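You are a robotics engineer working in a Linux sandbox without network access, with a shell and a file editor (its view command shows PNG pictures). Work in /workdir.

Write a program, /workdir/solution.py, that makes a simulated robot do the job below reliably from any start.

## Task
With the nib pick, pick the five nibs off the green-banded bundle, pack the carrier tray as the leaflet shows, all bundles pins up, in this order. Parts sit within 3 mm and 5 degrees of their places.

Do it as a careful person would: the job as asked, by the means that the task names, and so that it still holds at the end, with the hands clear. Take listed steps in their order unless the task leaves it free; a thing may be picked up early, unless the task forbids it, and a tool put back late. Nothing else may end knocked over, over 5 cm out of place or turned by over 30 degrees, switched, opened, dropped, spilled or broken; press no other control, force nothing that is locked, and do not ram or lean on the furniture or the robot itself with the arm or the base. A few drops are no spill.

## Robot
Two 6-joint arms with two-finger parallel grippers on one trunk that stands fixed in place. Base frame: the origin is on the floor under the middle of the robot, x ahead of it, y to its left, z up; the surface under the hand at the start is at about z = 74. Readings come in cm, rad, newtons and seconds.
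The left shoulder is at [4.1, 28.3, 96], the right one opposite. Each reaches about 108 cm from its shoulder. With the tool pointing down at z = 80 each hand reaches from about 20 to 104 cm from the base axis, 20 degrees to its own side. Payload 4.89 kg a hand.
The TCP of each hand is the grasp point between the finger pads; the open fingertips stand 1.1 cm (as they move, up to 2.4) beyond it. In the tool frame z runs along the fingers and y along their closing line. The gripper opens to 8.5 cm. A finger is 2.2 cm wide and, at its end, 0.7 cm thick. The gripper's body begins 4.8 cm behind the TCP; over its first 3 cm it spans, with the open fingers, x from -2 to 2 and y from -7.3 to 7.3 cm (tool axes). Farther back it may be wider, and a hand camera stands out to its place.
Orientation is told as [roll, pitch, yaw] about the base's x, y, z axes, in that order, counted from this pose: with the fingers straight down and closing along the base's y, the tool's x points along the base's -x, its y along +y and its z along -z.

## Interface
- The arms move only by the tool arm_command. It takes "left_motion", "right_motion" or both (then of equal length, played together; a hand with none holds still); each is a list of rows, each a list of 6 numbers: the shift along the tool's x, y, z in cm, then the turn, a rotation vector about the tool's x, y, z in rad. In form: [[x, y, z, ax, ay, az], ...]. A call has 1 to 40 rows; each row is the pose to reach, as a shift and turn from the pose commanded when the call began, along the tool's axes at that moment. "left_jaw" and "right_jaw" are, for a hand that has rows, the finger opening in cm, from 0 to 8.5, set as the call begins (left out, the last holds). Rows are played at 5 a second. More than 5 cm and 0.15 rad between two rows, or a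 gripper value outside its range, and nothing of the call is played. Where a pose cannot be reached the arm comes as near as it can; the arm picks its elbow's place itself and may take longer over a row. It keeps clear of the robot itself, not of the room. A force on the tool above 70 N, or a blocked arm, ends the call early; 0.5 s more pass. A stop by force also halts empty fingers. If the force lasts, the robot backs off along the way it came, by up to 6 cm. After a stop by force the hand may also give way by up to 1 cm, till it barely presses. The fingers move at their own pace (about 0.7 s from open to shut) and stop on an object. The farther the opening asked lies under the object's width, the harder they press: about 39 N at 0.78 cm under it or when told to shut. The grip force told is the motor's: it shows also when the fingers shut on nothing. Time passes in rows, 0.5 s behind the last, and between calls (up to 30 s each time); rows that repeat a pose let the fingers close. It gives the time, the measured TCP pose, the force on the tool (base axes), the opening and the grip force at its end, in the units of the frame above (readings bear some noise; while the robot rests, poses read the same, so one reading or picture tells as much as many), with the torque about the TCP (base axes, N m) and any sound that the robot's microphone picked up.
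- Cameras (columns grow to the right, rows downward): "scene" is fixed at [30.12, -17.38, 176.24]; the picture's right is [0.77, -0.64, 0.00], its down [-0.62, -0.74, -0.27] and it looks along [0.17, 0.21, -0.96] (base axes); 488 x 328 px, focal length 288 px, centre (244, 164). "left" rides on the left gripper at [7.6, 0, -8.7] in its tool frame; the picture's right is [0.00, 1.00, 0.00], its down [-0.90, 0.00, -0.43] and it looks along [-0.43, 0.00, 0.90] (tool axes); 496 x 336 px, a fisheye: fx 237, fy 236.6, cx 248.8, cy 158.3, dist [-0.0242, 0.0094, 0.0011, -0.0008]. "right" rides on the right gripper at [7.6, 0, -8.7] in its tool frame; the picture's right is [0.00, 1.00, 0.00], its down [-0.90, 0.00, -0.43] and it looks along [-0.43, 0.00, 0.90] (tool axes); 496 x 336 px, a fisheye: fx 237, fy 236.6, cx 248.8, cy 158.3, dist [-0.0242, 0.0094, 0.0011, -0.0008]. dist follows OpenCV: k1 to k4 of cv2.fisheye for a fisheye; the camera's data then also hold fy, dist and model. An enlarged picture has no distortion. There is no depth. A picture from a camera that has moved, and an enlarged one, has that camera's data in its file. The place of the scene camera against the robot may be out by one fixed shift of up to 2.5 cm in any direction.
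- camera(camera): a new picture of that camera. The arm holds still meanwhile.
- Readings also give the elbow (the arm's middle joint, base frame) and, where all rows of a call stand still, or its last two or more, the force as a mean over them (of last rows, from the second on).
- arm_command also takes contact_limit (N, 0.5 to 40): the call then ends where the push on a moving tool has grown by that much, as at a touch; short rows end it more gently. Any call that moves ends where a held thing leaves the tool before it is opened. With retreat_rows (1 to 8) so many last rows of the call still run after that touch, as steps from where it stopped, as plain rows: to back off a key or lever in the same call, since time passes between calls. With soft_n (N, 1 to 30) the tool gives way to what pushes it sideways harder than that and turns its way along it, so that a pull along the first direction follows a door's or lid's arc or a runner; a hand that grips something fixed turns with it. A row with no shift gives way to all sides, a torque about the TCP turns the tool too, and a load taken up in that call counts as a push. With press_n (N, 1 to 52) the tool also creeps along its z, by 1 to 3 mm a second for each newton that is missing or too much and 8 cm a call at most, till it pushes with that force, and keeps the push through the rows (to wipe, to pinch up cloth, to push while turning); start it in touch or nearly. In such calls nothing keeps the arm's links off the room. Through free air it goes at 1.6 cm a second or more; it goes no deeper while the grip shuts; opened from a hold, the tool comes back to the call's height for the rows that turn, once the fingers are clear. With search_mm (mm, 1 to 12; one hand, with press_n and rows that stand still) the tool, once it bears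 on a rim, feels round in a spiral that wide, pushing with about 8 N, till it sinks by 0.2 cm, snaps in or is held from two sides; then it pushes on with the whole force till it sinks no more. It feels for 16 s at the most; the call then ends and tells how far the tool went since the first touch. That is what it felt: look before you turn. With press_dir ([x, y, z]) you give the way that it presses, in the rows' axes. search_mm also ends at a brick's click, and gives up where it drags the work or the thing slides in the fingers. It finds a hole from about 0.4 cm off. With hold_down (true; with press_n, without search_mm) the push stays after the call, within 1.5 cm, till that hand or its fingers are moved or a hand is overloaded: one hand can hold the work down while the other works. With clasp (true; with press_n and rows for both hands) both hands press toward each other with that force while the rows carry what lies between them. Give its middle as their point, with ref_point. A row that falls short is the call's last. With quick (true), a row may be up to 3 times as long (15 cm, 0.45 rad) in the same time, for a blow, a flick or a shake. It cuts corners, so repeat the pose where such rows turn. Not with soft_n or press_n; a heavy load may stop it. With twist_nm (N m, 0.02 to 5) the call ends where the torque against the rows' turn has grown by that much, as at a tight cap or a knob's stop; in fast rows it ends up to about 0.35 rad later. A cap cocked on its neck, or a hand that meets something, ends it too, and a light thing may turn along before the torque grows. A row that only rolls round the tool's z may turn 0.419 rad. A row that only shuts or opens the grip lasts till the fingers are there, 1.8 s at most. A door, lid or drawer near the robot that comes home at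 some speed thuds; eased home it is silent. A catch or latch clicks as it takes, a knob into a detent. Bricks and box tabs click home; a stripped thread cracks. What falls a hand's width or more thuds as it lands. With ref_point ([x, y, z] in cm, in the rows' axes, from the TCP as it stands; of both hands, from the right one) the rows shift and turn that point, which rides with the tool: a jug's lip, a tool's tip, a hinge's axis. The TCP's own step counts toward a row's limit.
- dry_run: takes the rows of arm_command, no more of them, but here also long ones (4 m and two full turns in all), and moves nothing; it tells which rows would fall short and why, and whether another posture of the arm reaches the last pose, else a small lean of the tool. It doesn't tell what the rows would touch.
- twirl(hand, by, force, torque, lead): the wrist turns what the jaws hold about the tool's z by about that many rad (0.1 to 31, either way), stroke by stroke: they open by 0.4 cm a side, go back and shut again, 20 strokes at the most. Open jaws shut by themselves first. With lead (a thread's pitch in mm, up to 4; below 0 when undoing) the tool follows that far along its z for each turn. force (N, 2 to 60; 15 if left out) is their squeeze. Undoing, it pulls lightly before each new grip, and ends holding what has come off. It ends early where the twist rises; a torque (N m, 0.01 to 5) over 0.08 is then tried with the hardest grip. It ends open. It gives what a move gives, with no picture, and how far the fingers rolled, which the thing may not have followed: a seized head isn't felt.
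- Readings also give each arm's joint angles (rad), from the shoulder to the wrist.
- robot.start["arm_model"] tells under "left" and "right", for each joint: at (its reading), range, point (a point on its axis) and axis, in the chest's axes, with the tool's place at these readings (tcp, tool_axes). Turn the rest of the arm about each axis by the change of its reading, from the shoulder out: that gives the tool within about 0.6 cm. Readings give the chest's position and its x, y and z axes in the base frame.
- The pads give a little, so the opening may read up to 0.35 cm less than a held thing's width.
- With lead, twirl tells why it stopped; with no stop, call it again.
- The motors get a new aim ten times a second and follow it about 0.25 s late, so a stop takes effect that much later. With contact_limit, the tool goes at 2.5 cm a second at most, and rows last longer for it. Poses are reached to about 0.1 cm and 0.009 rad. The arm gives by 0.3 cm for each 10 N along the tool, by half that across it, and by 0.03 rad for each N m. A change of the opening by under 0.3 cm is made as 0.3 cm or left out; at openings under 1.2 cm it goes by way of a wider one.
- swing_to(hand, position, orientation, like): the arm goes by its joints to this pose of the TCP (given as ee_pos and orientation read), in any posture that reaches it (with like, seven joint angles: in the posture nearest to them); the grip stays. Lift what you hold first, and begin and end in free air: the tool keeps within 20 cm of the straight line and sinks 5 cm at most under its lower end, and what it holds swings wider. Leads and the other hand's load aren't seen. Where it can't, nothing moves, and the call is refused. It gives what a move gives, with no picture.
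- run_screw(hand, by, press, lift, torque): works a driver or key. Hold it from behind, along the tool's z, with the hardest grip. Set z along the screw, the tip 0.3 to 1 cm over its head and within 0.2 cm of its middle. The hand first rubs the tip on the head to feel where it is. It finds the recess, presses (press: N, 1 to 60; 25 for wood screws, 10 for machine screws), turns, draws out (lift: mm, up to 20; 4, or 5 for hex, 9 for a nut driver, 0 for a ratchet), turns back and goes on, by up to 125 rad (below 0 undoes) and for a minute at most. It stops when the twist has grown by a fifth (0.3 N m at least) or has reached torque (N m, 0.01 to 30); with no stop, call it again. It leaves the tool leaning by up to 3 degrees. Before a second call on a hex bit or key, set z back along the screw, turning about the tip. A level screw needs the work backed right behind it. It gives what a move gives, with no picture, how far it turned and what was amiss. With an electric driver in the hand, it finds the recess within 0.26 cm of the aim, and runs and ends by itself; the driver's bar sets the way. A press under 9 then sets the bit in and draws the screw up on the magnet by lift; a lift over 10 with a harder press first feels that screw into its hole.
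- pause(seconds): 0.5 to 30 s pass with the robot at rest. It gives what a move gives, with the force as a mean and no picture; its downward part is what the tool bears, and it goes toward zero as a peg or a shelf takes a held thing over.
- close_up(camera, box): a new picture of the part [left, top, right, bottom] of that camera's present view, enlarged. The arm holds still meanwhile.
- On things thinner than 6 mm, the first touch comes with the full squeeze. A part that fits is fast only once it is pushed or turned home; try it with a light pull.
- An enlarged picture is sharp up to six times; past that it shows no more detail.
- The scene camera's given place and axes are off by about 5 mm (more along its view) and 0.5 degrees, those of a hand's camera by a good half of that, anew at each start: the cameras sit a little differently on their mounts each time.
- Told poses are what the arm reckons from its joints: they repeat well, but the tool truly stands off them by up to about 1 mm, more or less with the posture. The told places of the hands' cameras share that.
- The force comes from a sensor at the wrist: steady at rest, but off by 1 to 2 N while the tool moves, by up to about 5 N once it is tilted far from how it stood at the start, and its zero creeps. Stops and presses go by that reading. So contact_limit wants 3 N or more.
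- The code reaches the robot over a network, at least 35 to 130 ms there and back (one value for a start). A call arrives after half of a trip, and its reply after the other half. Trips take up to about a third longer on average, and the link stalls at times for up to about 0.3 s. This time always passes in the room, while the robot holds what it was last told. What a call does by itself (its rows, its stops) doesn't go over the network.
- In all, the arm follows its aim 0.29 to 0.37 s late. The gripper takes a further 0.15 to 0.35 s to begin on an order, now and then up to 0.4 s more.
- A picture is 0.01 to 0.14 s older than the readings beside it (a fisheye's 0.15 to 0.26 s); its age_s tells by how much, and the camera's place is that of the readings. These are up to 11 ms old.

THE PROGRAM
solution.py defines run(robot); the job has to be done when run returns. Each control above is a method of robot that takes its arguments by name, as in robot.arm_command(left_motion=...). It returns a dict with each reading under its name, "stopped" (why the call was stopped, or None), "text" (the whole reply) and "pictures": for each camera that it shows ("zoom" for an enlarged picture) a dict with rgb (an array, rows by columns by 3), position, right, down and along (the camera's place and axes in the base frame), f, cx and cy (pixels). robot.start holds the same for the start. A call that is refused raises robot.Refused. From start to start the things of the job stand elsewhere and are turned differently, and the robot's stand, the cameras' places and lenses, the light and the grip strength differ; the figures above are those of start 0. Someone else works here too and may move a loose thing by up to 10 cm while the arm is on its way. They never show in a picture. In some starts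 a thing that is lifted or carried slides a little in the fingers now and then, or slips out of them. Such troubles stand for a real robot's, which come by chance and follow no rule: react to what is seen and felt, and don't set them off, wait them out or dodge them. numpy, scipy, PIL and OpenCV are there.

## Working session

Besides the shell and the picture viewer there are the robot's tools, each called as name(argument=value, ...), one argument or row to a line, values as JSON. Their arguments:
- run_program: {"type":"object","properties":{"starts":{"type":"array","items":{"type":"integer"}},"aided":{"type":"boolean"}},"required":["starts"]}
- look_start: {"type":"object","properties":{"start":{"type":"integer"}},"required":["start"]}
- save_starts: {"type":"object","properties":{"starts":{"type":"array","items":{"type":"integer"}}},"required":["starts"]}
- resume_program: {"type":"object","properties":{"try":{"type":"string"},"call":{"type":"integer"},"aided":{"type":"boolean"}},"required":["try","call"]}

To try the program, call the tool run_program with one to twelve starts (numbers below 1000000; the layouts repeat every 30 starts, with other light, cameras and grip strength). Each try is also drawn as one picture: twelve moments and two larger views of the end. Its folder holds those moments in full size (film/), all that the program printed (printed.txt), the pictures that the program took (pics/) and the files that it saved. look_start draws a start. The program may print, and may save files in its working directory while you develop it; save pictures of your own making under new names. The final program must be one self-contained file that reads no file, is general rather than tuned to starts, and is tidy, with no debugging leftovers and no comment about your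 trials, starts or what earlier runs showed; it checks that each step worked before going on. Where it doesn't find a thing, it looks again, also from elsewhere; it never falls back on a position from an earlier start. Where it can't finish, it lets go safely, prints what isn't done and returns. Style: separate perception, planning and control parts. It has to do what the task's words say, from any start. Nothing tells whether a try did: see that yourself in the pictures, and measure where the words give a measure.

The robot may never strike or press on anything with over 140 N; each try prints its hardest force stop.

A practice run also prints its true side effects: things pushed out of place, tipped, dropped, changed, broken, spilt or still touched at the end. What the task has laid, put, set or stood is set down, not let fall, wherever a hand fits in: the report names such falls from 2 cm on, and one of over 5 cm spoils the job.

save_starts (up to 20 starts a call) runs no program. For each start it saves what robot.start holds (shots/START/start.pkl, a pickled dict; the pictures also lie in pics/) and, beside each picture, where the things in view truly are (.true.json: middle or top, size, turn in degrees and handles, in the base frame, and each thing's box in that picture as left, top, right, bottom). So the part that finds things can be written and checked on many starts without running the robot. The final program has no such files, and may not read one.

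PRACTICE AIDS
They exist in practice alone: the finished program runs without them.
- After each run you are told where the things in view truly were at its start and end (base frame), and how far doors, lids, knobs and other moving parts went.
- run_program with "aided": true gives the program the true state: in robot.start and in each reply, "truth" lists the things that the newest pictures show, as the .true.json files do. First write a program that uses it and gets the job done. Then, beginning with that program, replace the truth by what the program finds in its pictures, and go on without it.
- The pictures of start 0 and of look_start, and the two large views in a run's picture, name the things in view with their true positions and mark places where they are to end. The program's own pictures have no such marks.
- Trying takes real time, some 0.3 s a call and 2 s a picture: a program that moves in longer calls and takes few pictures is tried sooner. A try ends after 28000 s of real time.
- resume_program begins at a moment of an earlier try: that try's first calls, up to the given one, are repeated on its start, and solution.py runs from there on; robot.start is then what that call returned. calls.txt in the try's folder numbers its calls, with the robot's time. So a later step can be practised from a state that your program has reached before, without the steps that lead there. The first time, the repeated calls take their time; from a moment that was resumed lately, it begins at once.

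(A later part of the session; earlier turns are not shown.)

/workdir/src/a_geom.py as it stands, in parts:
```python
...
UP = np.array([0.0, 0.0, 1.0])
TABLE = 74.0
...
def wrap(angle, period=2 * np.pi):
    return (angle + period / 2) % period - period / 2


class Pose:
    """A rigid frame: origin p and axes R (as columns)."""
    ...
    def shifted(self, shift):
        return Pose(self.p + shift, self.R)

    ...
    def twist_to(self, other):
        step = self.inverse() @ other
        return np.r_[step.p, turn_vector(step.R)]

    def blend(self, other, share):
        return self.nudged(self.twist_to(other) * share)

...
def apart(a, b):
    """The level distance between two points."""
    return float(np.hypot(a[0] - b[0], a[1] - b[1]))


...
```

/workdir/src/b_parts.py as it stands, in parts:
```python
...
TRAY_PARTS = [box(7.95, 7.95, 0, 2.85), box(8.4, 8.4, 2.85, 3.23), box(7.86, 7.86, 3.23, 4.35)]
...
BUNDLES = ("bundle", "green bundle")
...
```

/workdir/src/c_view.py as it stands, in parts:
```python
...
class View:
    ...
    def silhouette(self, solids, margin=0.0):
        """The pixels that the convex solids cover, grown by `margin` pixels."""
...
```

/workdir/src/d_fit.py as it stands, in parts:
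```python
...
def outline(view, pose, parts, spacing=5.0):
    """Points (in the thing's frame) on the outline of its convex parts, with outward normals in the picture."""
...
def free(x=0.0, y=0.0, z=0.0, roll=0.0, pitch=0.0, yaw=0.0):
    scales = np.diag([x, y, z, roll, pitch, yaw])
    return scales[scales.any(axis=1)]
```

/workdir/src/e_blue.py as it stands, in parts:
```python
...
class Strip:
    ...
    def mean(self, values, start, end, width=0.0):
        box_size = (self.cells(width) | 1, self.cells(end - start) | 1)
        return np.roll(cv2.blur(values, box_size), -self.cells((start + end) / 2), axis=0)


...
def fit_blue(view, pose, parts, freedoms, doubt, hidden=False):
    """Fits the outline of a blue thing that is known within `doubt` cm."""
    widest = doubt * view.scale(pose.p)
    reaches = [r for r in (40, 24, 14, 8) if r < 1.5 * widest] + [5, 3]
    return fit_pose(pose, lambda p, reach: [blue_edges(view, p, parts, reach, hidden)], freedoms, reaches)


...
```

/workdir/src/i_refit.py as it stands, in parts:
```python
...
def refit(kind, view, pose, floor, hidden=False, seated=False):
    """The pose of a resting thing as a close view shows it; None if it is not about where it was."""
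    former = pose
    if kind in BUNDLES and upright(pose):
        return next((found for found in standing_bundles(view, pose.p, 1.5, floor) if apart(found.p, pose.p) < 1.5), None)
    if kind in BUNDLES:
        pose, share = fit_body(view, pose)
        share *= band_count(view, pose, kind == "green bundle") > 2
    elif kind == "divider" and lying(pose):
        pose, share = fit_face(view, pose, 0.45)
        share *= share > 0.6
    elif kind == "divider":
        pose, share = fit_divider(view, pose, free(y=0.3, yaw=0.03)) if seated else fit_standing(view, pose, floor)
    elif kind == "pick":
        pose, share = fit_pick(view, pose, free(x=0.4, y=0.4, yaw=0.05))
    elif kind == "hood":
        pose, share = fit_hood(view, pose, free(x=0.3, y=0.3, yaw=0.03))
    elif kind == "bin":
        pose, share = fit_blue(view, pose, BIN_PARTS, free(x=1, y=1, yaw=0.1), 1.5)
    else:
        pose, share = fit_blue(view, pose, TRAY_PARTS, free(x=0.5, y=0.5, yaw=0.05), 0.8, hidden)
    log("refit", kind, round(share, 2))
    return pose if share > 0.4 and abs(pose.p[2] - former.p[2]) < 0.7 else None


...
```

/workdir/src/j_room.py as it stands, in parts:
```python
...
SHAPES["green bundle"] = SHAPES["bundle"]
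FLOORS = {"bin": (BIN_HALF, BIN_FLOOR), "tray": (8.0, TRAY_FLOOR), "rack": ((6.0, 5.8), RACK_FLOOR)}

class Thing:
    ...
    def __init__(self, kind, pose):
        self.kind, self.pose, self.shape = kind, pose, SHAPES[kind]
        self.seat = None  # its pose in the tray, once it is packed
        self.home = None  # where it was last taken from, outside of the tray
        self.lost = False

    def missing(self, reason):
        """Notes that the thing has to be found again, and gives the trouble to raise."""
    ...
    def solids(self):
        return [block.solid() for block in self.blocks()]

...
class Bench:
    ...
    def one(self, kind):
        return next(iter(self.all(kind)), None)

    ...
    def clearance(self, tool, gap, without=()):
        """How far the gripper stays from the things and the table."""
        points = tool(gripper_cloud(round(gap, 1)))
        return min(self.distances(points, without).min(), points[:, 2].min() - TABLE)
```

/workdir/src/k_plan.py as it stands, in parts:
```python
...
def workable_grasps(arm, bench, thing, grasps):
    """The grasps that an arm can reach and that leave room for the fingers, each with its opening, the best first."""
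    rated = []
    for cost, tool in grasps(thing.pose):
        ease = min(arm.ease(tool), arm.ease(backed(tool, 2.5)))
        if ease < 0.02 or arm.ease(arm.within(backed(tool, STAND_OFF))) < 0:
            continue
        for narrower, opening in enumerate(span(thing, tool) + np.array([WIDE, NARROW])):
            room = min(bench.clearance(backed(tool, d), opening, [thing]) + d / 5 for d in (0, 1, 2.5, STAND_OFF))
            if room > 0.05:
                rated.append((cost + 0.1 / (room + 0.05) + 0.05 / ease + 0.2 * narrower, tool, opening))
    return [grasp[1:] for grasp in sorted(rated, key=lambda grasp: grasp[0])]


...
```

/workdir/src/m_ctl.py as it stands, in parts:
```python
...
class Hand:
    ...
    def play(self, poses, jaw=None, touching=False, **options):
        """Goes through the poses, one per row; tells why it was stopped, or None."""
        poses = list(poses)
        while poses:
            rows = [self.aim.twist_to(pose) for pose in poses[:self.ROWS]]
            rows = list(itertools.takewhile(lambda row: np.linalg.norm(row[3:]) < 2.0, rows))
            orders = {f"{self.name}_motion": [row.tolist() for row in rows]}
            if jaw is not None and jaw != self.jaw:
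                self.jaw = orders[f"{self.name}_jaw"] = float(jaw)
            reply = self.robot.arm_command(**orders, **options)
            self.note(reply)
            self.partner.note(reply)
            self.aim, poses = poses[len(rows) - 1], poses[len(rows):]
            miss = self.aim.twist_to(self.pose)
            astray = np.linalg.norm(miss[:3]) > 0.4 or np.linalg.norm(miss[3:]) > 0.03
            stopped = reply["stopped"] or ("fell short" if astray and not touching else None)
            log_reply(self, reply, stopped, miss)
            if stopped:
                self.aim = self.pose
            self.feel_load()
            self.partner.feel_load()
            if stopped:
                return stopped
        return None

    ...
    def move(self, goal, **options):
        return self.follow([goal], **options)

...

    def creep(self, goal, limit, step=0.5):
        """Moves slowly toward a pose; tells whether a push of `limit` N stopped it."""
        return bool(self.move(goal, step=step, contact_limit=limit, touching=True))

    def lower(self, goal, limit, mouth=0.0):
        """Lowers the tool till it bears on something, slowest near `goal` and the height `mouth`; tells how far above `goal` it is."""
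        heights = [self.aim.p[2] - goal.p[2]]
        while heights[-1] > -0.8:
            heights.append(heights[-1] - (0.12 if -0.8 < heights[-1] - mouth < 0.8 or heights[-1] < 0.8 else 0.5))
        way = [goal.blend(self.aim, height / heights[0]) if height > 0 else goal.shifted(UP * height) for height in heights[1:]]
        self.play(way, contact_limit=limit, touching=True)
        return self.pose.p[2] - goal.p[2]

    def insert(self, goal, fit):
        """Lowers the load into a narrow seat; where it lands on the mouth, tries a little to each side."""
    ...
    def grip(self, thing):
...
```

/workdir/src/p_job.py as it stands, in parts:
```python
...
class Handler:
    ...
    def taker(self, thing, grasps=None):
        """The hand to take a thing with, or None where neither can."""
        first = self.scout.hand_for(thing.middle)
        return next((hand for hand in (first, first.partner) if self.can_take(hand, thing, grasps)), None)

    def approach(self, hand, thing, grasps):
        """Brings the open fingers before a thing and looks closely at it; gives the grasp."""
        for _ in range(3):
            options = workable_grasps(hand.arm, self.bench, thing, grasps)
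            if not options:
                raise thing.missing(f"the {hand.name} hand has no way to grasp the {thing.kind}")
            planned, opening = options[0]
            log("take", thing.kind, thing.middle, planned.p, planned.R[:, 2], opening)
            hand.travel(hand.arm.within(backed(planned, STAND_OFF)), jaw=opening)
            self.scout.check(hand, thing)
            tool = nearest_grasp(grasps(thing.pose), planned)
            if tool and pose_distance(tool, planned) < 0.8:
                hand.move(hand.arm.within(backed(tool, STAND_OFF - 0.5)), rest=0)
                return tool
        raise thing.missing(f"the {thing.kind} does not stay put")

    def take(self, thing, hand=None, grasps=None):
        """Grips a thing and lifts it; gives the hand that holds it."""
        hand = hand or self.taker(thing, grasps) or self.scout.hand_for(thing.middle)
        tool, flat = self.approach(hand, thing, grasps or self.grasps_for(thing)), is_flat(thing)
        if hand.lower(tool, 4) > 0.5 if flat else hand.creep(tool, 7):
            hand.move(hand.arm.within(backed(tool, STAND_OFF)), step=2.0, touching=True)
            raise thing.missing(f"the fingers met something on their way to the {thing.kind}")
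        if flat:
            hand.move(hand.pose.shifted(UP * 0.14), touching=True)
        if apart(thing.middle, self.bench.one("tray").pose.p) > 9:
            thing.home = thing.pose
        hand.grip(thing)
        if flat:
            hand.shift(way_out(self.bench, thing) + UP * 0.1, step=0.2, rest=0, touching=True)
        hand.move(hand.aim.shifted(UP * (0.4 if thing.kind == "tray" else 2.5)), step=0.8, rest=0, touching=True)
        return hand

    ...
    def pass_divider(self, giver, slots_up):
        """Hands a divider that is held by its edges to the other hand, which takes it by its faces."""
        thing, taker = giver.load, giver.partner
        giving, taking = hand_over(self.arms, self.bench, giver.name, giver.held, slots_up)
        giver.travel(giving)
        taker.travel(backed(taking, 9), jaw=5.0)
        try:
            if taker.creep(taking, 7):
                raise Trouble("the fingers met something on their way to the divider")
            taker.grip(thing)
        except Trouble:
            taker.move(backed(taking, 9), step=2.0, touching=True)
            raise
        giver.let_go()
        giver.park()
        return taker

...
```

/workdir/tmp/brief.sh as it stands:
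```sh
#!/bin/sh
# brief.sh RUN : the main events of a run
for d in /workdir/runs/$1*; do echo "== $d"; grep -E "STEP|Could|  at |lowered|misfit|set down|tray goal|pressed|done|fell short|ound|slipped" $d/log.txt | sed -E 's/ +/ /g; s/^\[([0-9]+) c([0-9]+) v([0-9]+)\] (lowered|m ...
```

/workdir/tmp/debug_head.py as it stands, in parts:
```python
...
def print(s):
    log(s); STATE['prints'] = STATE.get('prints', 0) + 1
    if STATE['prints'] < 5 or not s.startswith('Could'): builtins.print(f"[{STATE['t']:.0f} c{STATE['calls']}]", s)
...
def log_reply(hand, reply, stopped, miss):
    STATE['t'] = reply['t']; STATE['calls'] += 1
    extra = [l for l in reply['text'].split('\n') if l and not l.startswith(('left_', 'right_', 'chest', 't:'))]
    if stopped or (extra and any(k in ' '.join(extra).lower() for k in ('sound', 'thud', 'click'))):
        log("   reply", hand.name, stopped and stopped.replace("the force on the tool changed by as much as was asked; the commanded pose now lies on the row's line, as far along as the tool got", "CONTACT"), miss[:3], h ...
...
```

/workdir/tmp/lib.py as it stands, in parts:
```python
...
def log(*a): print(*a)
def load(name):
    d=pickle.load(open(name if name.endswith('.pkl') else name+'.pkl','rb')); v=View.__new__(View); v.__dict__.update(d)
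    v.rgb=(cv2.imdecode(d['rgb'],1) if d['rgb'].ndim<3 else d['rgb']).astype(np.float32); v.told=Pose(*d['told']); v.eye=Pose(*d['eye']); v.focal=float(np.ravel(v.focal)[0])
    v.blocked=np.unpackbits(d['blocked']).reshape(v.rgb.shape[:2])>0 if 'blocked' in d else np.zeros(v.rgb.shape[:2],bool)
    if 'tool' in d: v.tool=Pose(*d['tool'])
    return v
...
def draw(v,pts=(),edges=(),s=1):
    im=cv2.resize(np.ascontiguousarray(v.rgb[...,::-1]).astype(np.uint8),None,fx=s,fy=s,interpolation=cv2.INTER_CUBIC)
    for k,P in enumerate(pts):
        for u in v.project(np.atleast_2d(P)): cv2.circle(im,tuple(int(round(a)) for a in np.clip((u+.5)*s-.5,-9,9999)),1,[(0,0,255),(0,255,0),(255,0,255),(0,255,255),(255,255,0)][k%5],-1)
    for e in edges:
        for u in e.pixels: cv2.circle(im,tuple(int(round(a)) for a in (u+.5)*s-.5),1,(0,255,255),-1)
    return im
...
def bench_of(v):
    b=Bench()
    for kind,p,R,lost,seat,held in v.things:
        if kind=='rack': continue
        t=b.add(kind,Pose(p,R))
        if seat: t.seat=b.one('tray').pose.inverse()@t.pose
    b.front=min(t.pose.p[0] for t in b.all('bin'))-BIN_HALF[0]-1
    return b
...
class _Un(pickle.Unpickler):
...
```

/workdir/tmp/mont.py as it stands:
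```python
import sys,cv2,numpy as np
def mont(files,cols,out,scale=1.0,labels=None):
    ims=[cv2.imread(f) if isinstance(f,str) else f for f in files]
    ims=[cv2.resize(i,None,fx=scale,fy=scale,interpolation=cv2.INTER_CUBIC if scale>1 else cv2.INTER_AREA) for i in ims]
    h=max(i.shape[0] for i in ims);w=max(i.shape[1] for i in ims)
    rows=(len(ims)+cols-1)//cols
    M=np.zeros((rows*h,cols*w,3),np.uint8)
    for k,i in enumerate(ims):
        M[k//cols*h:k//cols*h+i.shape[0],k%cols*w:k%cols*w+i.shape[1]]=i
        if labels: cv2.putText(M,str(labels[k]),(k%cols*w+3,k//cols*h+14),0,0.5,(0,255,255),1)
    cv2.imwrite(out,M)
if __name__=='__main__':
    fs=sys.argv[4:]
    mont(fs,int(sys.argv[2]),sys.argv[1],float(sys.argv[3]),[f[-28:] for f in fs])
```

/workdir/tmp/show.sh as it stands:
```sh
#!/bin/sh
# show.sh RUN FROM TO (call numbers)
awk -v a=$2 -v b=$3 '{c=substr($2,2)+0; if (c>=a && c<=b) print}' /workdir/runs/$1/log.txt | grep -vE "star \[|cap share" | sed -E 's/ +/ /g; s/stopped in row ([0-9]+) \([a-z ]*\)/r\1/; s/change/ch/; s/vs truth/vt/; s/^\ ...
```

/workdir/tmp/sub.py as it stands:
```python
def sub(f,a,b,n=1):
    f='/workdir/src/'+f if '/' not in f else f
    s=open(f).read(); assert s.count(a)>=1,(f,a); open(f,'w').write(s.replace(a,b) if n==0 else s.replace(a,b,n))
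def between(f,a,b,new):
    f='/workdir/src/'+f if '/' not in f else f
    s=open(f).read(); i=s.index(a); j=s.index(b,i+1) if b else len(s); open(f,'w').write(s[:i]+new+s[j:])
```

```bash
cd /workdir && sed -n 110,170p src/e_blue.py; cat > tmp/x.py <<'E'
from lib import *
import lib,re; lib.log=lambda *a:None
ims=[]; low=[]
for d in sorted(glob.glob('runs/021_start*')):
    for m in re.finditer(r' v(\d+)\] refit tray (\S+)',open(d+'/log.txt').read()):
        if float(m.group(2))<.85: low.append((float(m.group(2)),d,int(m.group(1))))
print(sorted(low))
for s,d,n in [l for l in sorted(low) if '52' in l[1]][:2]+[l for l in sorted(low) if '52' not in l[1]][:4]:
    v=load(f'{d}/v{n:03d}'); b=bench_of(v); t=b.one('tray')
    p,share=fit_blue(v,t.pose,TRAY_PARTS,free(x=0.5, y=0.5, yaw=0.05), 0.8, False)
    ims.append(draw(v,[p(outline(v,p,TRAY_PARTS)[0])],[],1))
cv2.imwrite('tmp/o.png',np.vstack([np.hstack(ims[:3]),np.hstack(ims[3:])]))
E
python3 tmp/x.py
```

```text
    patch = np.ones((int(7 / top.step) | 1, int(27 / top.step) | 1), np.uint8)
    wide = pale & (cv2.dilate(np.uint8(top.mean_under(pale, patch) > 0.72), patch) > 0)
    foot = np.where(wide, top.points[..., 0], 500.0).min(axis=0)
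    return top.points[0, :, 1], ndimage.minimum_filter1d(ndimage.median_filter(foot, 21), 11)


def pale_spots(top, pale):
    """Pale patches, each as a level pose with its half length and width."""
    labels, count = ndimage.label(ndimage.binary_dilation(pale, iterations=2))
    spots = []
    for label in range(1, count + 1):
        cells = np.argwhere(pale & (labels == label)).astype(np.float32)
        if len(cells) * top.step ** 2 > 2.5:
            middle, size, angle = cv2.minAreaRect(cells)
            spots.append((Pose(top.point(middle) - UP * 0.5, about_z(np.radians(angle))), np.array(size) * top.step / 2))
    return spots


def glare(view, solids):
    """The pixels on and round white highlights on the solids."""
    inside, grey = view.silhouette(solids), greyness(view.rgb)
    around = view.silhouette(solids, 12) & ~inside & ~view.blocked
    white = inside & (blueness(view.rgb) < 0.12) & (grey > 1.25 * np.median(grey[around] if around.any() else grey))
    white = cv2.morphologyEx(np.uint8(white), cv2.MORPH_OPEN, np.ones((3, 3), np.uint8))
    return cv2.distanceTransform(1 - white, cv2.DIST_L2, 3) <= 0.3 * view.scale(solids[0].mean(axis=0))


def blue_edges(view, pose, parts, reach, hidden=False):
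    hidden = hidden | glare(view, [pose(part) for part in parts])
    return Edges(view, pose, *outline(view, pose, parts), blue_excess(view.rgb), reach, 14, hidden)


def fit_blue(view, pose, parts, freedoms, doubt, hidden=False):
    """Fits the outline of a blue thing that is known within `doubt` cm."""
    widest = doubt * view.scale(pose.p)
    reaches = [r for r in (40, 24, 14, 8) if r < 1.5 * widest] + [5, 3]
    return fit_pose(pose, lambda p, reach: [blue_edges(view, p, parts, reach, hidden)], freedoms, reaches)


def calibrate(views, tray, correction):
    """How a hand camera truly sits, and the tray's pose, from several views of the tray."""
    loose = free(x=1, y=1, z=1, yaw=0.1)
    spread = np.array([0.4, 0.4, 0.5, 0.008, 0.008, 0.008])
    for reach in (6, 3):
        edges = []
        for view in views:
            view.eye = view.told.nudged(correction)
            own, _ = fit_blue(view, tray, TRAY_PARTS, free(1, 1, 1, 0.02, 0.02, 0.1), 1.2 if reach > 3 else 0.3)
            edges.append(blue_edges(view, own, TRAY_PARTS, 3))
        def misses(x):
            pose = tray.nudged(x[6:] @ loose)
            return np.concatenate([e.misses(pose, e.view.told.nudged(x[:6] * spread)) for e in edges] + [x[:6]])
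        result = least_squares(misses, np.r_[correction / spread, np.zeros(4)], loss="soft_l1", f_scale=0.5)
        correction, tray = result.x[:6] * spread, tray.nudged(result.x[6:] @ loose)
    errors = [np.median(np.abs(e.misses(tray, e.view.told.nudged(correction)))) / e.view.scale(tray.p)
              if len(e.points) > 30 else np.inf for e in edges]
    return correction, tray, np.array(errors)
[(0.58, 'runs/021_start42', 57), (0.58, 'runs/021_start42', 74), (0.59, 'runs/021_start42', 62), (0.6, 'runs/021_start42', 52), (0.63, 'runs/021_start42', 67), (0.68, 'runs/021_start42', 85), (0.73, 'runs/021_start42', 51), (0.73, 'runs/021_start42', 56), (0.74, 'runs/021_start42', 66), (0.74, 'runs/021_start52', 63), (0.75, 'runs/021_start42', 73), (0.77, 'runs/021_start77', 110), (0.78, 'runs/021_start77', 124), (0.79, 'runs/021_start42', 61), (0.81, 'runs/021_start52', 57), (0.82, 'runs/021_start42', 84), (0.83, 'runs/021_start52', 60)]
```

View /workdir/tmp/o.png

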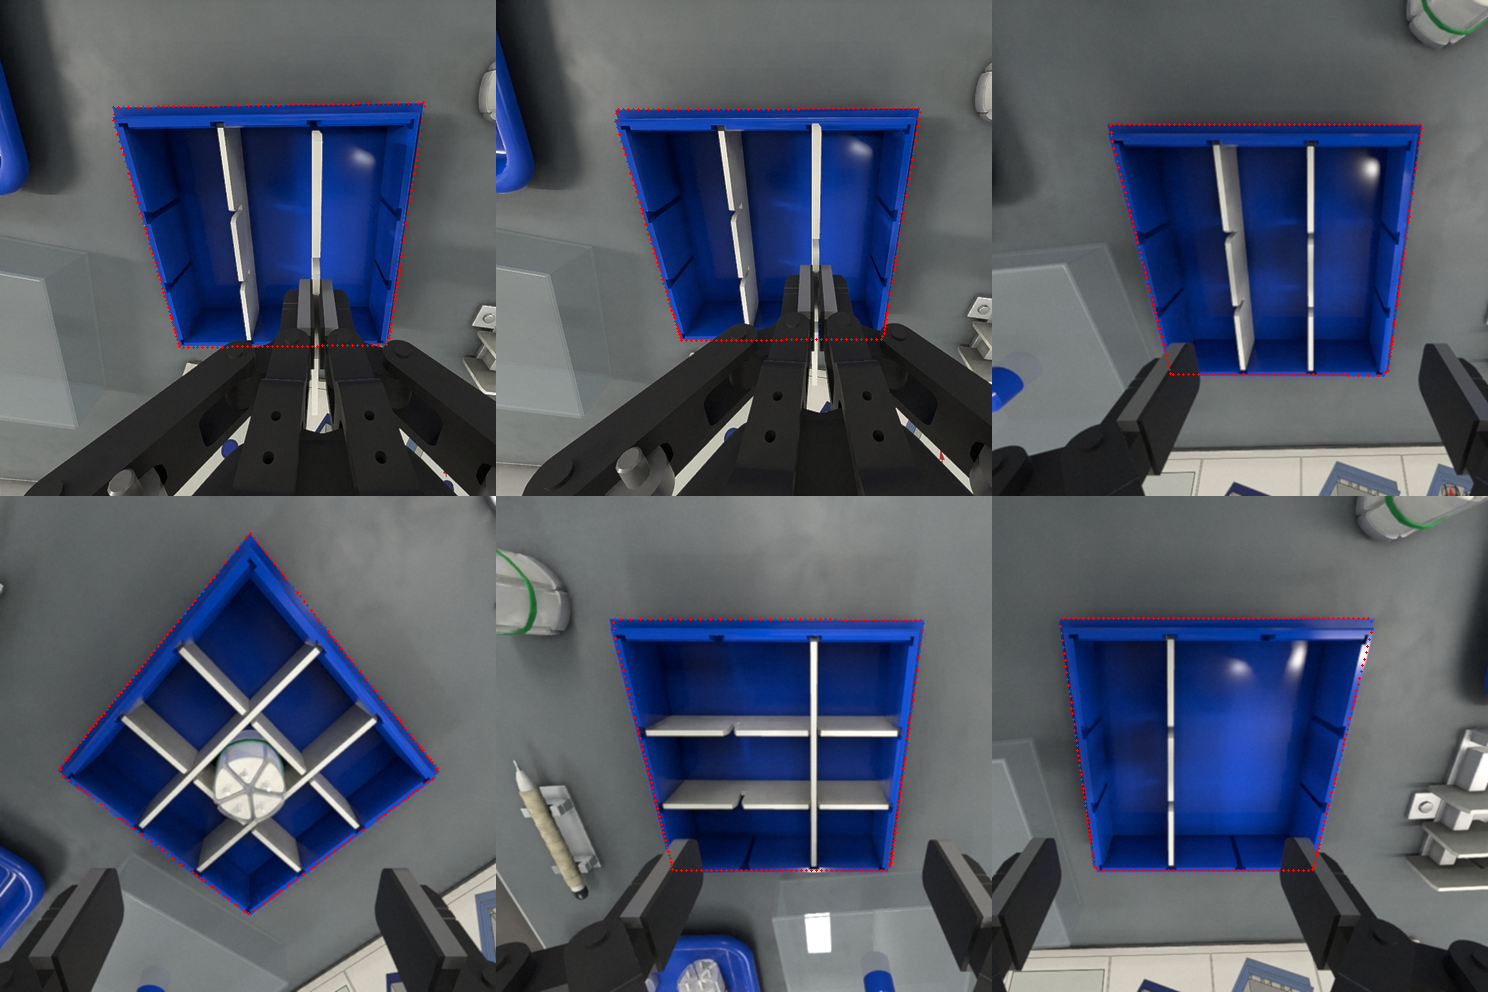

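```bash
cd /workdir && cat > tmp/x.py <<'E'
from lib import *
import lib,re; lib.log=lambda *a:None
from multiprocessing import Pool
def one(d):
    rows=[]
    L=open(d+'/log.txt').read()
    for m in re.finditer(r' v(\d+)\] refit tray (\S+)',L):
        v=load(f'{d}/v{int(m.group(1)):03d}'); b=bench_of(v); t=b.one('tray')
        T=[x for x in v.truth if 'tray' in x['name']]
        if not T: continue
        hid=view_h=v.silhouette([s for o,(k,p,R,lost,seat,held) in zip(b.things,[x for x in v.things if x[0]!='rack']) if o.kind!='hood' and (held or seat and o.kind in BUNDLES) for s in o.solids()],3)
        a,sa=fit_blue(v,t.pose,TRAY_PARTS,free(x=0.5, y=0.5, yaw=0.05), 0.8, hid)
        c,sc=fit_blue(v,t.pose,TRAY_PARTS,free(x=0.5, y=0.5, z=0.05, yaw=0.05), 0.8, hid)
        tc=np.array(T[0]['centre']); ty=np.radians(T[0]['yaw'])
        rows.append([*(a.p-tc)[:2],np.degrees(wrap(a.yaw-ty,np.pi/2)),sa,*(c.p-tc)[:2],np.degrees(wrap(c.yaw-ty,np.pi/2)),sc,c.p[2]-74,t.pose.p[2]-74, np.degrees(a.yaw-c.yaw), apart(a.p,c.p)])
    return np.array(rows)
ds=sorted(glob.glob('runs/02[01]_start*'))
with Pool(8) as P: R=P.map(one,ds)
for d,r in zip(ds,R):
    if len(r): print(d[5:],'rms',np.sqrt((r[:,[0,1,4,5]]**2).mean(0)).round(2),'minshare',r[:,[3,7]].min(0).round(2),'z',r[:,8].min().round(2),r[:,8].max().round(2),r[0,9].round(2),'dyaw',np.abs(r[:,10]).max().round(2),'dxy',r[:,11].max().round(2))
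r=np.vstack([r for r in R if len(r)]); print(np.sqrt((r**2).mean(0)))
E
nproc; python3 tmp/x.py
```

```text
2
020_start10 rms [0.07 0.08 0.07 0.08] minshare [0.64 0.97] z 0.04 0.15 0.07 dyaw 0.09 dxy 0.05
020_start13 rms [0.03 0.02 0.03 0.02] minshare [0.95 0.94] z -0.04 0.08 -0.0 dyaw 0.02 dxy 0.03
020_start17 rms [0.05 0.04 0.05 0.04] minshare [0.96 0.96] z -0.02 0.07 -0.01 dyaw 0.03 dxy 0.06
020_start18 rms [0.07 0.06 0.06 0.06] minshare [0.79 0.98] z 0.05 0.11 0.07 dyaw 0.03 dxy 0.05
020_start19 rms [0.07 0.03 0.06 0.03] minshare [0.99 0.99] z 0.03 0.05 -0.0 dyaw 0.01 dxy 0.03
020_start24 rms [0.08 0.01 0.08 0.01] minshare [0.95 0.95] z 0.02 0.11 0.06 dyaw 0.01 dxy 0.02
020_start26 rms [0.07 0.05 0.07 0.05] minshare [0.56 0.96] z 0.07 0.24 0.1 dyaw 0.04 dxy 0.09
020_start28 rms [0.04 0.04 0.04 0.04] minshare [0.64 0.92] z -0.01 0.14 0.05 dyaw 0.03 dxy 0.05
020_start3 rms [0.04 0.04 0.03 0.04] minshare [0.89 0.97] z -0.08 0.15 0.07 dyaw 0.12 dxy 0.13
020_start6 rms [0.1  0.05 0.1  0.04] minshare [0.68 0.94] z 0.05 0.17 0.07 dyaw 0.03 dxy 0.06
020_start7 rms [0.04 0.07 0.05 0.07] minshare [0.73 0.97] z -0.06 0.09 0.06 dyaw 0.07 dxy 0.07
020_start8 rms [0.04 0.04 0.04 0.04] minshare [0.95 0.99] z 0.01 0.09 0.01 dyaw 0.02 dxy 0.04
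021_start41 rms [0.05 0.04 0.05 0.04] minshare [0.99 0.99] z 0.02 0.1 0.06 dyaw 0.03 dxy 0.02
021_start42 rms [0.06 0.07 0.05 0.06] minshare [0.58 0.98] z 0.04 0.17 0.05 dyaw 0.03 dxy 0.08
021_start44 rms [0.03 0.05 0.03 0.04] minshare [0.86 0.97] z 0.02 0.15 0.1 dyaw 0.03 dxy 0.06
021_start46 rms [0.08 0.07 0.08 0.07] minshare [0.96 0.98] z -0.02 0.12 0.01 dyaw 0.02 dxy 0.05
021_start51 rms [0.05 0.04 0.06 0.04] minshare [0.97 0.97] z -0.0 0.07 0.05 dyaw 0.01 dxy 0.01
021_start52 rms [0.08 0.03 0.08 0.03] minshare [0.74 0.98] z -0.03 0.12 0.1 dyaw 0.03 dxy 0.07
021_start53 rms [0.05 0.03 0.05 0.03] minshare [0.96 0.98] z -0.05 0.06 -0.03 dyaw 0.02 dxy 0.02
021_start55 rms [0.05 0.07 0.05 0.07] minshare [0.97 0.97] z 0.03 0.12 0.04 dyaw 0.04 dxy 0.03
021_start57 rms [0.05 0.03 0.04 0.03] minshare [0.87 0.9 ] z -0.03 0.12 0.05 dyaw 0.04 dxy 0.05
021_start66 rms [0.03 0.02 0.03 0.02] minshare [0.94 0.93] z 0.01 0.1 0.05 dyaw 0.02 dxy 0.04
021_start77 rms [0.04 0.08 0.04 0.07] minshare [0.77 0.98] z 0.01 0.19 0.13 dyaw 0.03 dxy 0.09
021_start79 rms [0.12 0.04 0.11 0.04] minshare [0.92 0.98] z 0.01 0.14 0.04 dyaw 0.03 dxy 0.05
[0.062 0.051 0.281 0.968 0.06  0.049 0.28  0.995 0.075 0.035 0.014 0.023]
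```

```bash
cd /workdir && python3 - <<'E'
import sys; sys.path.insert(0,'tmp')
from sub import *
sub('src/i_refit.py','''free(x=0.5, y=0.5, yaw=0.05), 0.8, hidden)
''','''free(x=0.5, y=0.5, z=0.05, yaw=0.05), 0.8, hidden)
        pose = Pose([*pose.p[:2], TABLE], pose.R)
''')
E
tmp/show.sh 021_start55 352 385 330; echo; tmp/show.sh 021_start57 318 345 220; echo; tmp/brief.sh 021_start66 | cut -c1-420
```

```text
[c352 v89] take bundle [55.454 11.606 77.25] [55.454 11.606 80.83] [0. 0. -1.] 5.58
[c354 v90] seen bundle [55.46 11.6 77.69] ch [0.01 -0. -0.] [-0. -0. -179.2] vt [0.06 0. -0.01] yaw 0.6/0.0 tilt 0.0/0
[c357 v90] gap 4.08
[c360 v91] refit_held bundle 0.97
[c360 v91] seen bundle [75.37 -10.37 86.06] ch [-0.04 0.06 0.07] [-0. 1.2 0.] vt [0.07 -0.07 0.06] yaw -44.6/-45.0 tilt 1.4/0
[c361 v92] refit tray 0.99
[c361 v92] seen tray [70.4 -10.29 74.04] ch [-0.06 0.03 0.] [0. 0. 0.1] vt [-0. 0.01 -2.16] yaw 0.4/-180.0 tilt 0.0/0
[c363 v92] reply left r30: CONTACT [-0.035 -0.06 -0.872] [1.5 0.2 0.2] 4.08 []
[c363 v92] inserted 0.05
[c363 v92] lowered bundle 0.05
[c368 v93] refit tray 1.0
[c368 v93] seen tray [70.41 -10.35 74.04] ch [0.01 -0.06 0.] [0. 0. -0.] vt [0.01 -0.05 -2.16] yaw 0.3/-180.0 tilt 0.0/0
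[c369 v94] seen bundle [75.27 -10.29 77.79] ch [-0.14 0.02 -0.04] [0. 0. 71.1] vt [0.07 -0.09 -0.01] yaw 26.8/-45.0 tilt 0.0/0
[c369 v94] misfit bundle 0.14
[c369 v94] take bundle [56.362 -45.181 77.25] [56.362 -45.181 80.83] [0. 0. -1.] 5.58
[c370 v94] reply left fell short [0.27 0.03 0.32] [1.1 0.4 -0.5] 8.53 left joints allow a turn about the tool's z of: [2.618, -3.316]
[c370 v94] Could not yet pack the eight other bundles: the left hand was stopped on its way: fell short.
[c370 v94] at persist:2285 > pack_bundles:2399 > pack_bundle:2374 > fetch:2051 > take:2030 > approach:2019 > travel:1750 > park:1745 > fly:1740
[c370 v94] take bundle [56.362 -45.181 77.25] [56.362 -45.181 80.83] [0. 0. -1.] 5.58
[c372 v95] seen bundle [56.32 -45.17 77.69] ch [-0.04 0.01 0.] [0. 0. 0.2] vt [-0.08 0.13 -0.01] yaw 34.6/179.0 tilt 0.0/0
[c375 v95] gap 4.08
[c378 v96] refit_held bundle 0.91
[c378 v96] seen bundle [65.49 -15.22 85.95] ch [-0.01 0.05 -0.18] [-0.2 -0.4 -0.] vt [-0.11 0.08 -0.15] yaw 79.5/-136.0 tilt 0.8/0
[c379 v97] refit tray 0.98
[c379 v97] seen tray [70.33 -10.2 74.04] ch [-0.08 0.14 0.] [0. 0. -0.1] vt [-0.07 0.1 -2.16] yaw 0.3/-180.0 tilt 0.0/0
[c381 v97] reply right r33: CONTACT [-0.149 0.001 -0.639] [0.3 -0.1 -0.1] 4.08 []
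[c381 v97] inserted -0.18
[c381 v97] lowered bundle -0.18

[c319 v85] reply left r11: CONTACT [-0.615 -0.046 -0.563] [1. 0.8 -0.1] 4.05 []
[c319 v85] set down bundle [67.288 25.856 74.3] 0.01
[c322 v85] take bundle [67.325 25.804 77.25] [67.325 25.804 80.83] [0. 0. -1.] 5.58
[c324 v86] seen bundle [67.35 25.79 77.69] ch [0.03 -0.02 -0.] [-0. -0. -179.2] vt [0.05 -0.01 -0.01] yaw 0.6/0.0 tilt 0.0/0
[c327 v86] gap 4.07
[c329 v86] reply left r1: the held thing left the tool; the commanded pose is now the measured one [27.601 7.75 4.97] [-0.4 0.3 0.2] 1.55 []
[c329 v86] Could not yet pack the eight other bundles: the bundle slipped out of the left hand.
[c329 v86] at persist:2285 > pack_bundles:2399 > pack_bundle:2374 > seat:2140 > hover:2126 > travel:1751 > fly:1738 > follow:1725 > play:1703 > feel_load:1712
[c331 v87] looked for bundle [67.344 25.745 76.] 0.0 [[64.6, -27.5, 77.2], [71.5, -38.5, 77.2], [63.7, -37.5, 76.3], [72.4, -28.6, 76.3], [71.4, 0.7, 77.3], [76.4, 0.8, 77.4], [66.0, 25.8, 77.2], [73.2, 15.1, 76.3]]
[c331 v87] take bundle [65.955 25.849 77.25] [65.955 25.849 80.83] [0. 0. -1.] 5.58
[c333 v88] Could not yet pack the eight other bundles: the bundle is not where it was.
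[c333 v88] at persist:2285 > pack_bundles:2399 > pack_bundle:2374 > fetch:2051 > take:2030 > approach:2020 > check:1974 > confirm:1968
[c335 v89] looked for bundle [65.955 25.849 76.] 0.0 [[64.6, -27.5, 77.2], [71.5, -38.5, 77.2], [63.7, -37.5, 76.3], [72.4, -28.6, 76.3], [71.4, 0.7, 77.3], [76.4, 0.8, 77.4], [65.4, 16.5, 77.2], [73.2, 15.1, 76.3]]
[c335 v89] take bundle [65.418 16.452 77.25] [65.418 16.452 80.83] [0. 0. -1.] 5.58
[c337 v90] seen bundle [65.42 16.47 77.69] ch [0. 0.01 0.] [0. 0. -0.3] vt [0.12 -0.03 -0.01] yaw -0.8/-1.0 tilt 0.0/0
[c340 v90] gap 4.07
[c343 v91] refit_held bundle 0.98
[c343 v91] seen bundle [81.26 0.75 85.96] ch [-0.08 0.03 0.01] [0. -0.5 -0.] vt [0.06 -0.05 0.06] yaw -45.6/-45.0 tilt 0.5/2
[c344 v92] refit tray 1.0
[c344 v92] seen tray [76.33 -4.25 74.] ch [-0.04 -0.01 0.] [0. 0. 0.1] vt [-0.07 -0.05 -2.2] yaw 0.1/-90.0 tilt 0.0/0

== /workdir/runs/021_start66

[0 c0 v0] STEP look over the bench 
[130 c59 v25] STEP pick the nibs off the green bundle down pick  0.05; down green  0.05; 
[474 c256 v67] STEP put the pick back 
[474 c256 v67] STEP fit the dividers 
[474 c256 v67] tray goal [79.341 2.265 74.046] 0.0 L 0.01; m0.04; L 0.1; m0.04; L -0.03; m0.0; L -0.0; m0.02; 
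[654 c341 v89] STEP put the green in the middle L green 0.17; m0.02; 
[685 c358 v94] STEP pack the eight other bundles L 0.16; m0.06; down  0.01; L 0.16; m0.03; down  0.03; L 0.12; m0.06; down  -0.01; L 0.14; m0.03; L 0.03; m0.06; L -0.14; m0.02; down  0.04; L 0.1; m0.06; down  0.05; L 0.07; m0.17; 
[1122 c557 v139] STEP fit the hood L hood 0.12; pressed 0.08; 
[1169 c577 v143] The job is done. 
```

```bash
cd /workdir && cat > tmp/x.py <<'E'
from lib import *
import lib
from lib import _Un
M=[]
for d in sorted(glob.glob('runs/021_start*')):
    calls=[l.split() for l in open(d+'/calls.txt')]
    kind={int(c[0]):c[3] for c in calls if c and c[0].isdigit()}
    f=open(d+'/states.pkl','rb'); big=[]
    while True:
        try: n,b=pickle.load(f)
        except EOFError: break
        if kind.get(n+1)!='close_up' and not (d.endswith('55') and 369<n<374): continue
        job=_Un(io.BytesIO(zlib.decompress(b))).load()
        for h in job.hands.values():
            m=h.aim.twist_to(h.pose); parked=h.pose.p[0]<43
            M.append([np.linalg.norm(m[:3]),np.linalg.norm(m[3:]),parked])
            if M[-1][0]>.2 or M[-1][1]>.012: big.append((n,h.name[0],int(parked),round(M[-1][0],2),round(M[-1][1],3)))
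    print(d[5:],len(big),big[:12])
M=np.array(M); M=M[M[:,2]==0]; print(np.percentile(M[:,0],[50,90,99,100]),np.percentile(M[:,1],[50,90,99,100]))
E
python3 tmp/x.py | sed 's/np.float64//g'
```

```text
021_start41 59 [(186, 'r', 1, (0.28), (0.006)), (193, 'r', 1, (0.28), (0.006)), (194, 'r', 1, (0.28), (0.006)), (201, 'r', 1, (0.28), (0.006)), (202, 'r', 1, (0.28), (0.006)), (205, 'r', 1, (0.28), (0.006)), (212, 'r', 1, (0.27), (0.006)), (213, 'r', 1, (0.27), (0.006)), (220, 'r', 1, (0.28), (0.006)), (221, 'r', 1, (0.28), (0.006)), (224, 'r', 1, (0.27), (0.006)), (230, 'r', 1, (0.27), (0.006))]
021_start42 5 [(288, 'l', 0, (0.25), (0.007)), (353, 'l', 0, (0.21), (0.005)), (354, 'l', 0, (0.21), (0.005)), (476, 'r', 0, (0.23), (0.011)), (477, 'r', 0, (0.23), (0.011))]
021_start44 30 [(273, 'l', 0, (0.24), (0.008)), (383, 'l', 1, (0.29), (0.008)), (389, 'l', 1, (0.26), (0.008)), (389, 'r', 0, (0.26), (0.004)), (390, 'l', 1, (0.26), (0.008)), (390, 'r', 0, (0.26), (0.004)), (397, 'l', 1, (0.26), (0.008)), (398, 'l', 1, (0.26), (0.008)), (400, 'l', 1, (0.26), (0.008)), (406, 'l', 1, (0.27), (0.008)), (407, 'l', 1, (0.27), (0.008)), (414, 'l', 1, (0.26), (0.008))]
021_start46 27 [(296, 'l', 0, (0.22), (0.006)), (402, 'l', 1, (0.24), (0.002)), (408, 'l', 1, (0.25), (0.002)), (409, 'l', 1, (0.25), (0.002)), (416, 'l', 1, (0.26), (0.002)), (417, 'l', 1, (0.26), (0.002)), (419, 'l', 1, (0.26), (0.001)), (425, 'l', 1, (0.24), (0.002)), (426, 'l', 1, (0.24), (0.002)), (433, 'l', 1, (0.26), (0.002)), (434, 'l', 1, (0.26), (0.002)), (437, 'l', 1, (0.26), (0.001))]
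021_start51 3 [(282, 'l', 0, (0.26), (0.007)), (377, 'r', 0, (0.26), (0.005)), (378, 'r', 0, (0.26), (0.005))]
021_start52 39 [(211, 'l', 1, (0.2), (0.003)), (225, 'l', 1, (0.2), (0.003)), (226, 'l', 1, (0.2), (0.003)), (229, 'l', 0, (0.26), (0.005)), (235, 'l', 0, (0.24), (0.004)), (236, 'l', 0, (0.24), (0.004)), (318, 'l', 0, (0.22), (0.007)), (514, 'l', 1, (0.37), (0.008)), (520, 'l', 1, (0.37), (0.008)), (520, 'r', 0, (0.21), (0.007)), (521, 'l', 1, (0.37), (0.008)), (521, 'r', 0, (0.21), (0.007))]
021_start53 20 [(76, 'r', 0, (0.26), (0.004)), (84, 'r', 0, (0.25), (0.008)), (86, 'r', 0, (0.2), (0.008)), (87, 'r', 0, (0.2), (0.008)), (99, 'r', 0, (0.24), (0.009)), (101, 'r', 0, (0.26), (0.009)), (102, 'r', 0, (0.26), (0.009)), (113, 'r', 0, (0.25), (0.009)), (115, 'r', 0, (0.22), (0.009)), (116, 'r', 0, (0.22), (0.009)), (125, 'r', 0, (0.28), (0.009)), (127, 'r', 0, (0.29), (0.008))]
021_start55 0 []
021_start57 55 [(163, 'r', 1, (0.25), (0.009)), (174, 'l', 0, (0.22), (0.011)), (174, 'r', 1, (0.25), (0.009)), (176, 'r', 1, (0.24), (0.009)), (182, 'r', 1, (0.25), (0.009)), (183, 'r', 1, (0.25), (0.009)), (190, 'r', 1, (0.24), (0.009)), (191, 'r', 1, (0.24), (0.009)), (193, 'r', 1, (0.25), (0.009)), (199, 'r', 1, (0.24), (0.009)), (200, 'r', 1, (0.24), (0.009)), (210, 'r', 1, (0.24), (0.009))]
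021_start66 5 [(269, 'l', 0, (0.26), (0.014)), (271, 'l', 0, (0.28), (0.012)), (277, 'l', 0, (0.16), (0.013)), (278, 'l', 0, (0.16), (0.013)), (500, 'r', 0, (0.22), (0.006))]
021_start77 58 [(176, 'r', 1, (0.21), (0.005)), (187, 'r', 1, (0.21), (0.005)), (189, 'r', 1, (0.2), (0.005)), (195, 'r', 1, (0.21), (0.005)), (196, 'r', 1, (0.21), (0.005)), (203, 'r', 1, (0.21), (0.005)), (204, 'r', 1, (0.21), (0.005)), (206, 'r', 1, (0.22), (0.005)), (212, 'r', 1, (0.21), (0.005)), (213, 'r', 1, (0.21), (0.005)), (220, 'r', 1, (0.21), (0.005)), (221, 'r', 1, (0.21), (0.005))]
021_start79 23 [(175, 'r', 1, (0.22), (0.004)), (186, 'r', 1, (0.22), (0.004)), (188, 'r', 1, (0.23), (0.004)), (194, 'r', 1, (0.22), (0.004)), (195, 'r', 1, (0.22), (0.004)), (205, 'r', 1, (0.22), (0.004)), (206, 'r', 1, (0.22), (0.004)), (208, 'r', 1, (0.22), (0.004)), (214, 'r', 1, (0.22), (0.004)), (215, 'r', 1, (0.22), (0.004)), (225, 'r', 1, (0.23), (0.004)), (226, 'r', 1, (0.23), (0.004))]
[0.06  0.117 0.26  0.315] [0.004 0.007 0.011 0.014]
```

```bash
cd /workdir && cat > tmp/ed5.py <<'E'
import sys; sys.path.insert(0,'tmp')
from sub import *
f='src/m_ctl.py'
sub(f,'''            astray = np.linalg.norm(miss[:3]) > 0.4 or np.linalg.norm(miss[3:]) > 0.03
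            stopped = reply["stopped"] or ("fell short" if astray and not touching else None)
            log_reply(self, reply, stopped, miss)
            if stopped:
                self.aim = self.pose
''','''            off, askew = (0, 0) if touching else np.linalg.norm(miss.reshape(2, 3), axis=1)
            stopped = reply["stopped"] or ("fell short" if off > 0.8 or askew > 0.05 else None)
            log_reply(self, reply, stopped, miss)
            if stopped:
                self.aim = self.pose
            elif not poses:
                # Rows count from the robot's own aim, which shows only in where the arm settles.
                self.aim = Pose((self.pose if off > 0.09 else self.aim).p, (self.pose if askew > 0.007 else self.aim).R)
''')
sub(f,'''    def creep(self, goal, limit, step=0.5):
        """Moves slowly toward a pose; tells whether a push of `limit` N stopped it."""
        return bool(self.move(goal, step=step, contact_limit=limit, touching=True))
''','''    def creep(self, goal, limit):
        """Moves slowly toward a pose unless a push of `limit` N stops it; tells how far from the pose it is."""
        self.move(goal, step=0.5, contact_limit=limit, touching=True)
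        return np.linalg.norm(self.pose.p - goal.p)
''')
sub(f,'''        way = [goal.blend(self.aim, height / heights[0]) if height > 0 else goal.shifted(UP * height) for height in heights[1:]]
        self.play(way, contact_limit=limit, touching=True)
''','''        level, shares = self.aim.shifted(-UP * heights[0]), np.interp(heights, [mouth + 0.5, max(heights[0], mouth + 0.6)], [0, 1])
        way = [goal.blend(level, share).shifted(UP * height) for height, share in zip(heights, shares)]
        self.play(way[1:], contact_limit=limit, touching=True)
''')
f='src/p_job.py'
sub(f,'''        if hand.lower(tool, 4) > 0.5 if flat else hand.creep(tool, 7):
''','''        if (hand.lower(tool, 4) if flat else hand.creep(tool, 7)) > 0.6:
            thing.margin = np.clip(self.bench.clearance(tool, hand.gap, [thing]), thing.margin, 0.4) + 0.2
''')
sub(f,'''            if not options:
                raise''','''            if not options:
                thing.margin = MARGIN
                raise''')
sub(f,'if taker.creep(taking, 7):','if taker.creep(taking, 7) > 0.6:')
sub(f,'''        hand.grip(thing)
        if flat:''','''        hand.grip(thing)
        thing.margin = MARGIN
        if flat:''')
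f='src/j_room.py'
sub(f,'''        self.lost = False

''','''        self.margin = MARGIN  # the room that the fingers need round it
        self.lost = False

''')
sub(f,'''FLOORS = {''','''MARGIN = 0.05
FLOORS = {''')
sub('src/k_plan.py','if room > 0.05:','if room > thing.margin:')
E
python3 tmp/ed5.py; grep -n "creep" src/*.py; sed -n 60,118p src/a_geom.py
```

```text
src/m_ctl.py:101:    def creep(self, goal, limit):
src/p_job.py:48:        if (hand.lower(tool, 4) if flat else hand.creep(tool, 7)) > 0.6:
src/p_job.py:128:            if taker.creep(taking, 7) > 0.6:
    """A rigid frame: origin p and axes R (as columns)."""

    def __init__(self, p=(0.0, 0.0, 0.0), R=None):
        self.p = np.array(p, float)
        self.R = np.eye(3) if R is None else np.array(R, float)

    def __matmul__(self, other):
        return Pose(self.p + self.R @ other.p, self.R @ other.R)

    def __call__(self, points):
        return np.asarray(points, float) @ self.R.T + self.p

    def inverse(self):
        return Pose(-self.R.T @ self.p, self.R.T)

    def local(self, points):
        return (np.asarray(points, float) - self.p) @ self.R

    def shifted(self, shift):
        return Pose(self.p + shift, self.R)

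    def nudged(self, twist):
        """The frame after a shift and a turn along its own axes."""
        return self @ Pose(twist[:3], turn(twist[3:]))

    def twist_to(self, other):
        step = self.inverse() @ other
        return np.r_[step.p, turn_vector(step.R)]

    def blend(self, other, share):
        return self.nudged(self.twist_to(other) * share)

    @property
    def yaw(self):
        return bearing(self.R[:, 0])


def upright(pose):
    """Whether a frame's z points up: a bundle's pins, or a divider's slots."""
    return pose.R[2, 2] > 0.7


def lying(pose):
    return abs(pose.R[2, 2]) < 0.7


def apart(a, b):
    """The level distance between two points."""
    return float(np.hypot(a[0] - b[0], a[1] - b[1]))


def pose_distance(a, b):
    """How far two poses lie apart, with 0.1 rad counted as 1 cm."""
    return float(np.linalg.norm(a.twist_to(b) * [1, 1, 1, 10, 10, 10]))


def tool_axes(yaw, pitch=0.0):
    """Tool pointing down, camera looking toward `yaw`; pitch > 0 swings the fingers that way."""
    return about_z(yaw) @ turn([0.0, -pitch, 0.0]) @ TOOL_DOWN
```

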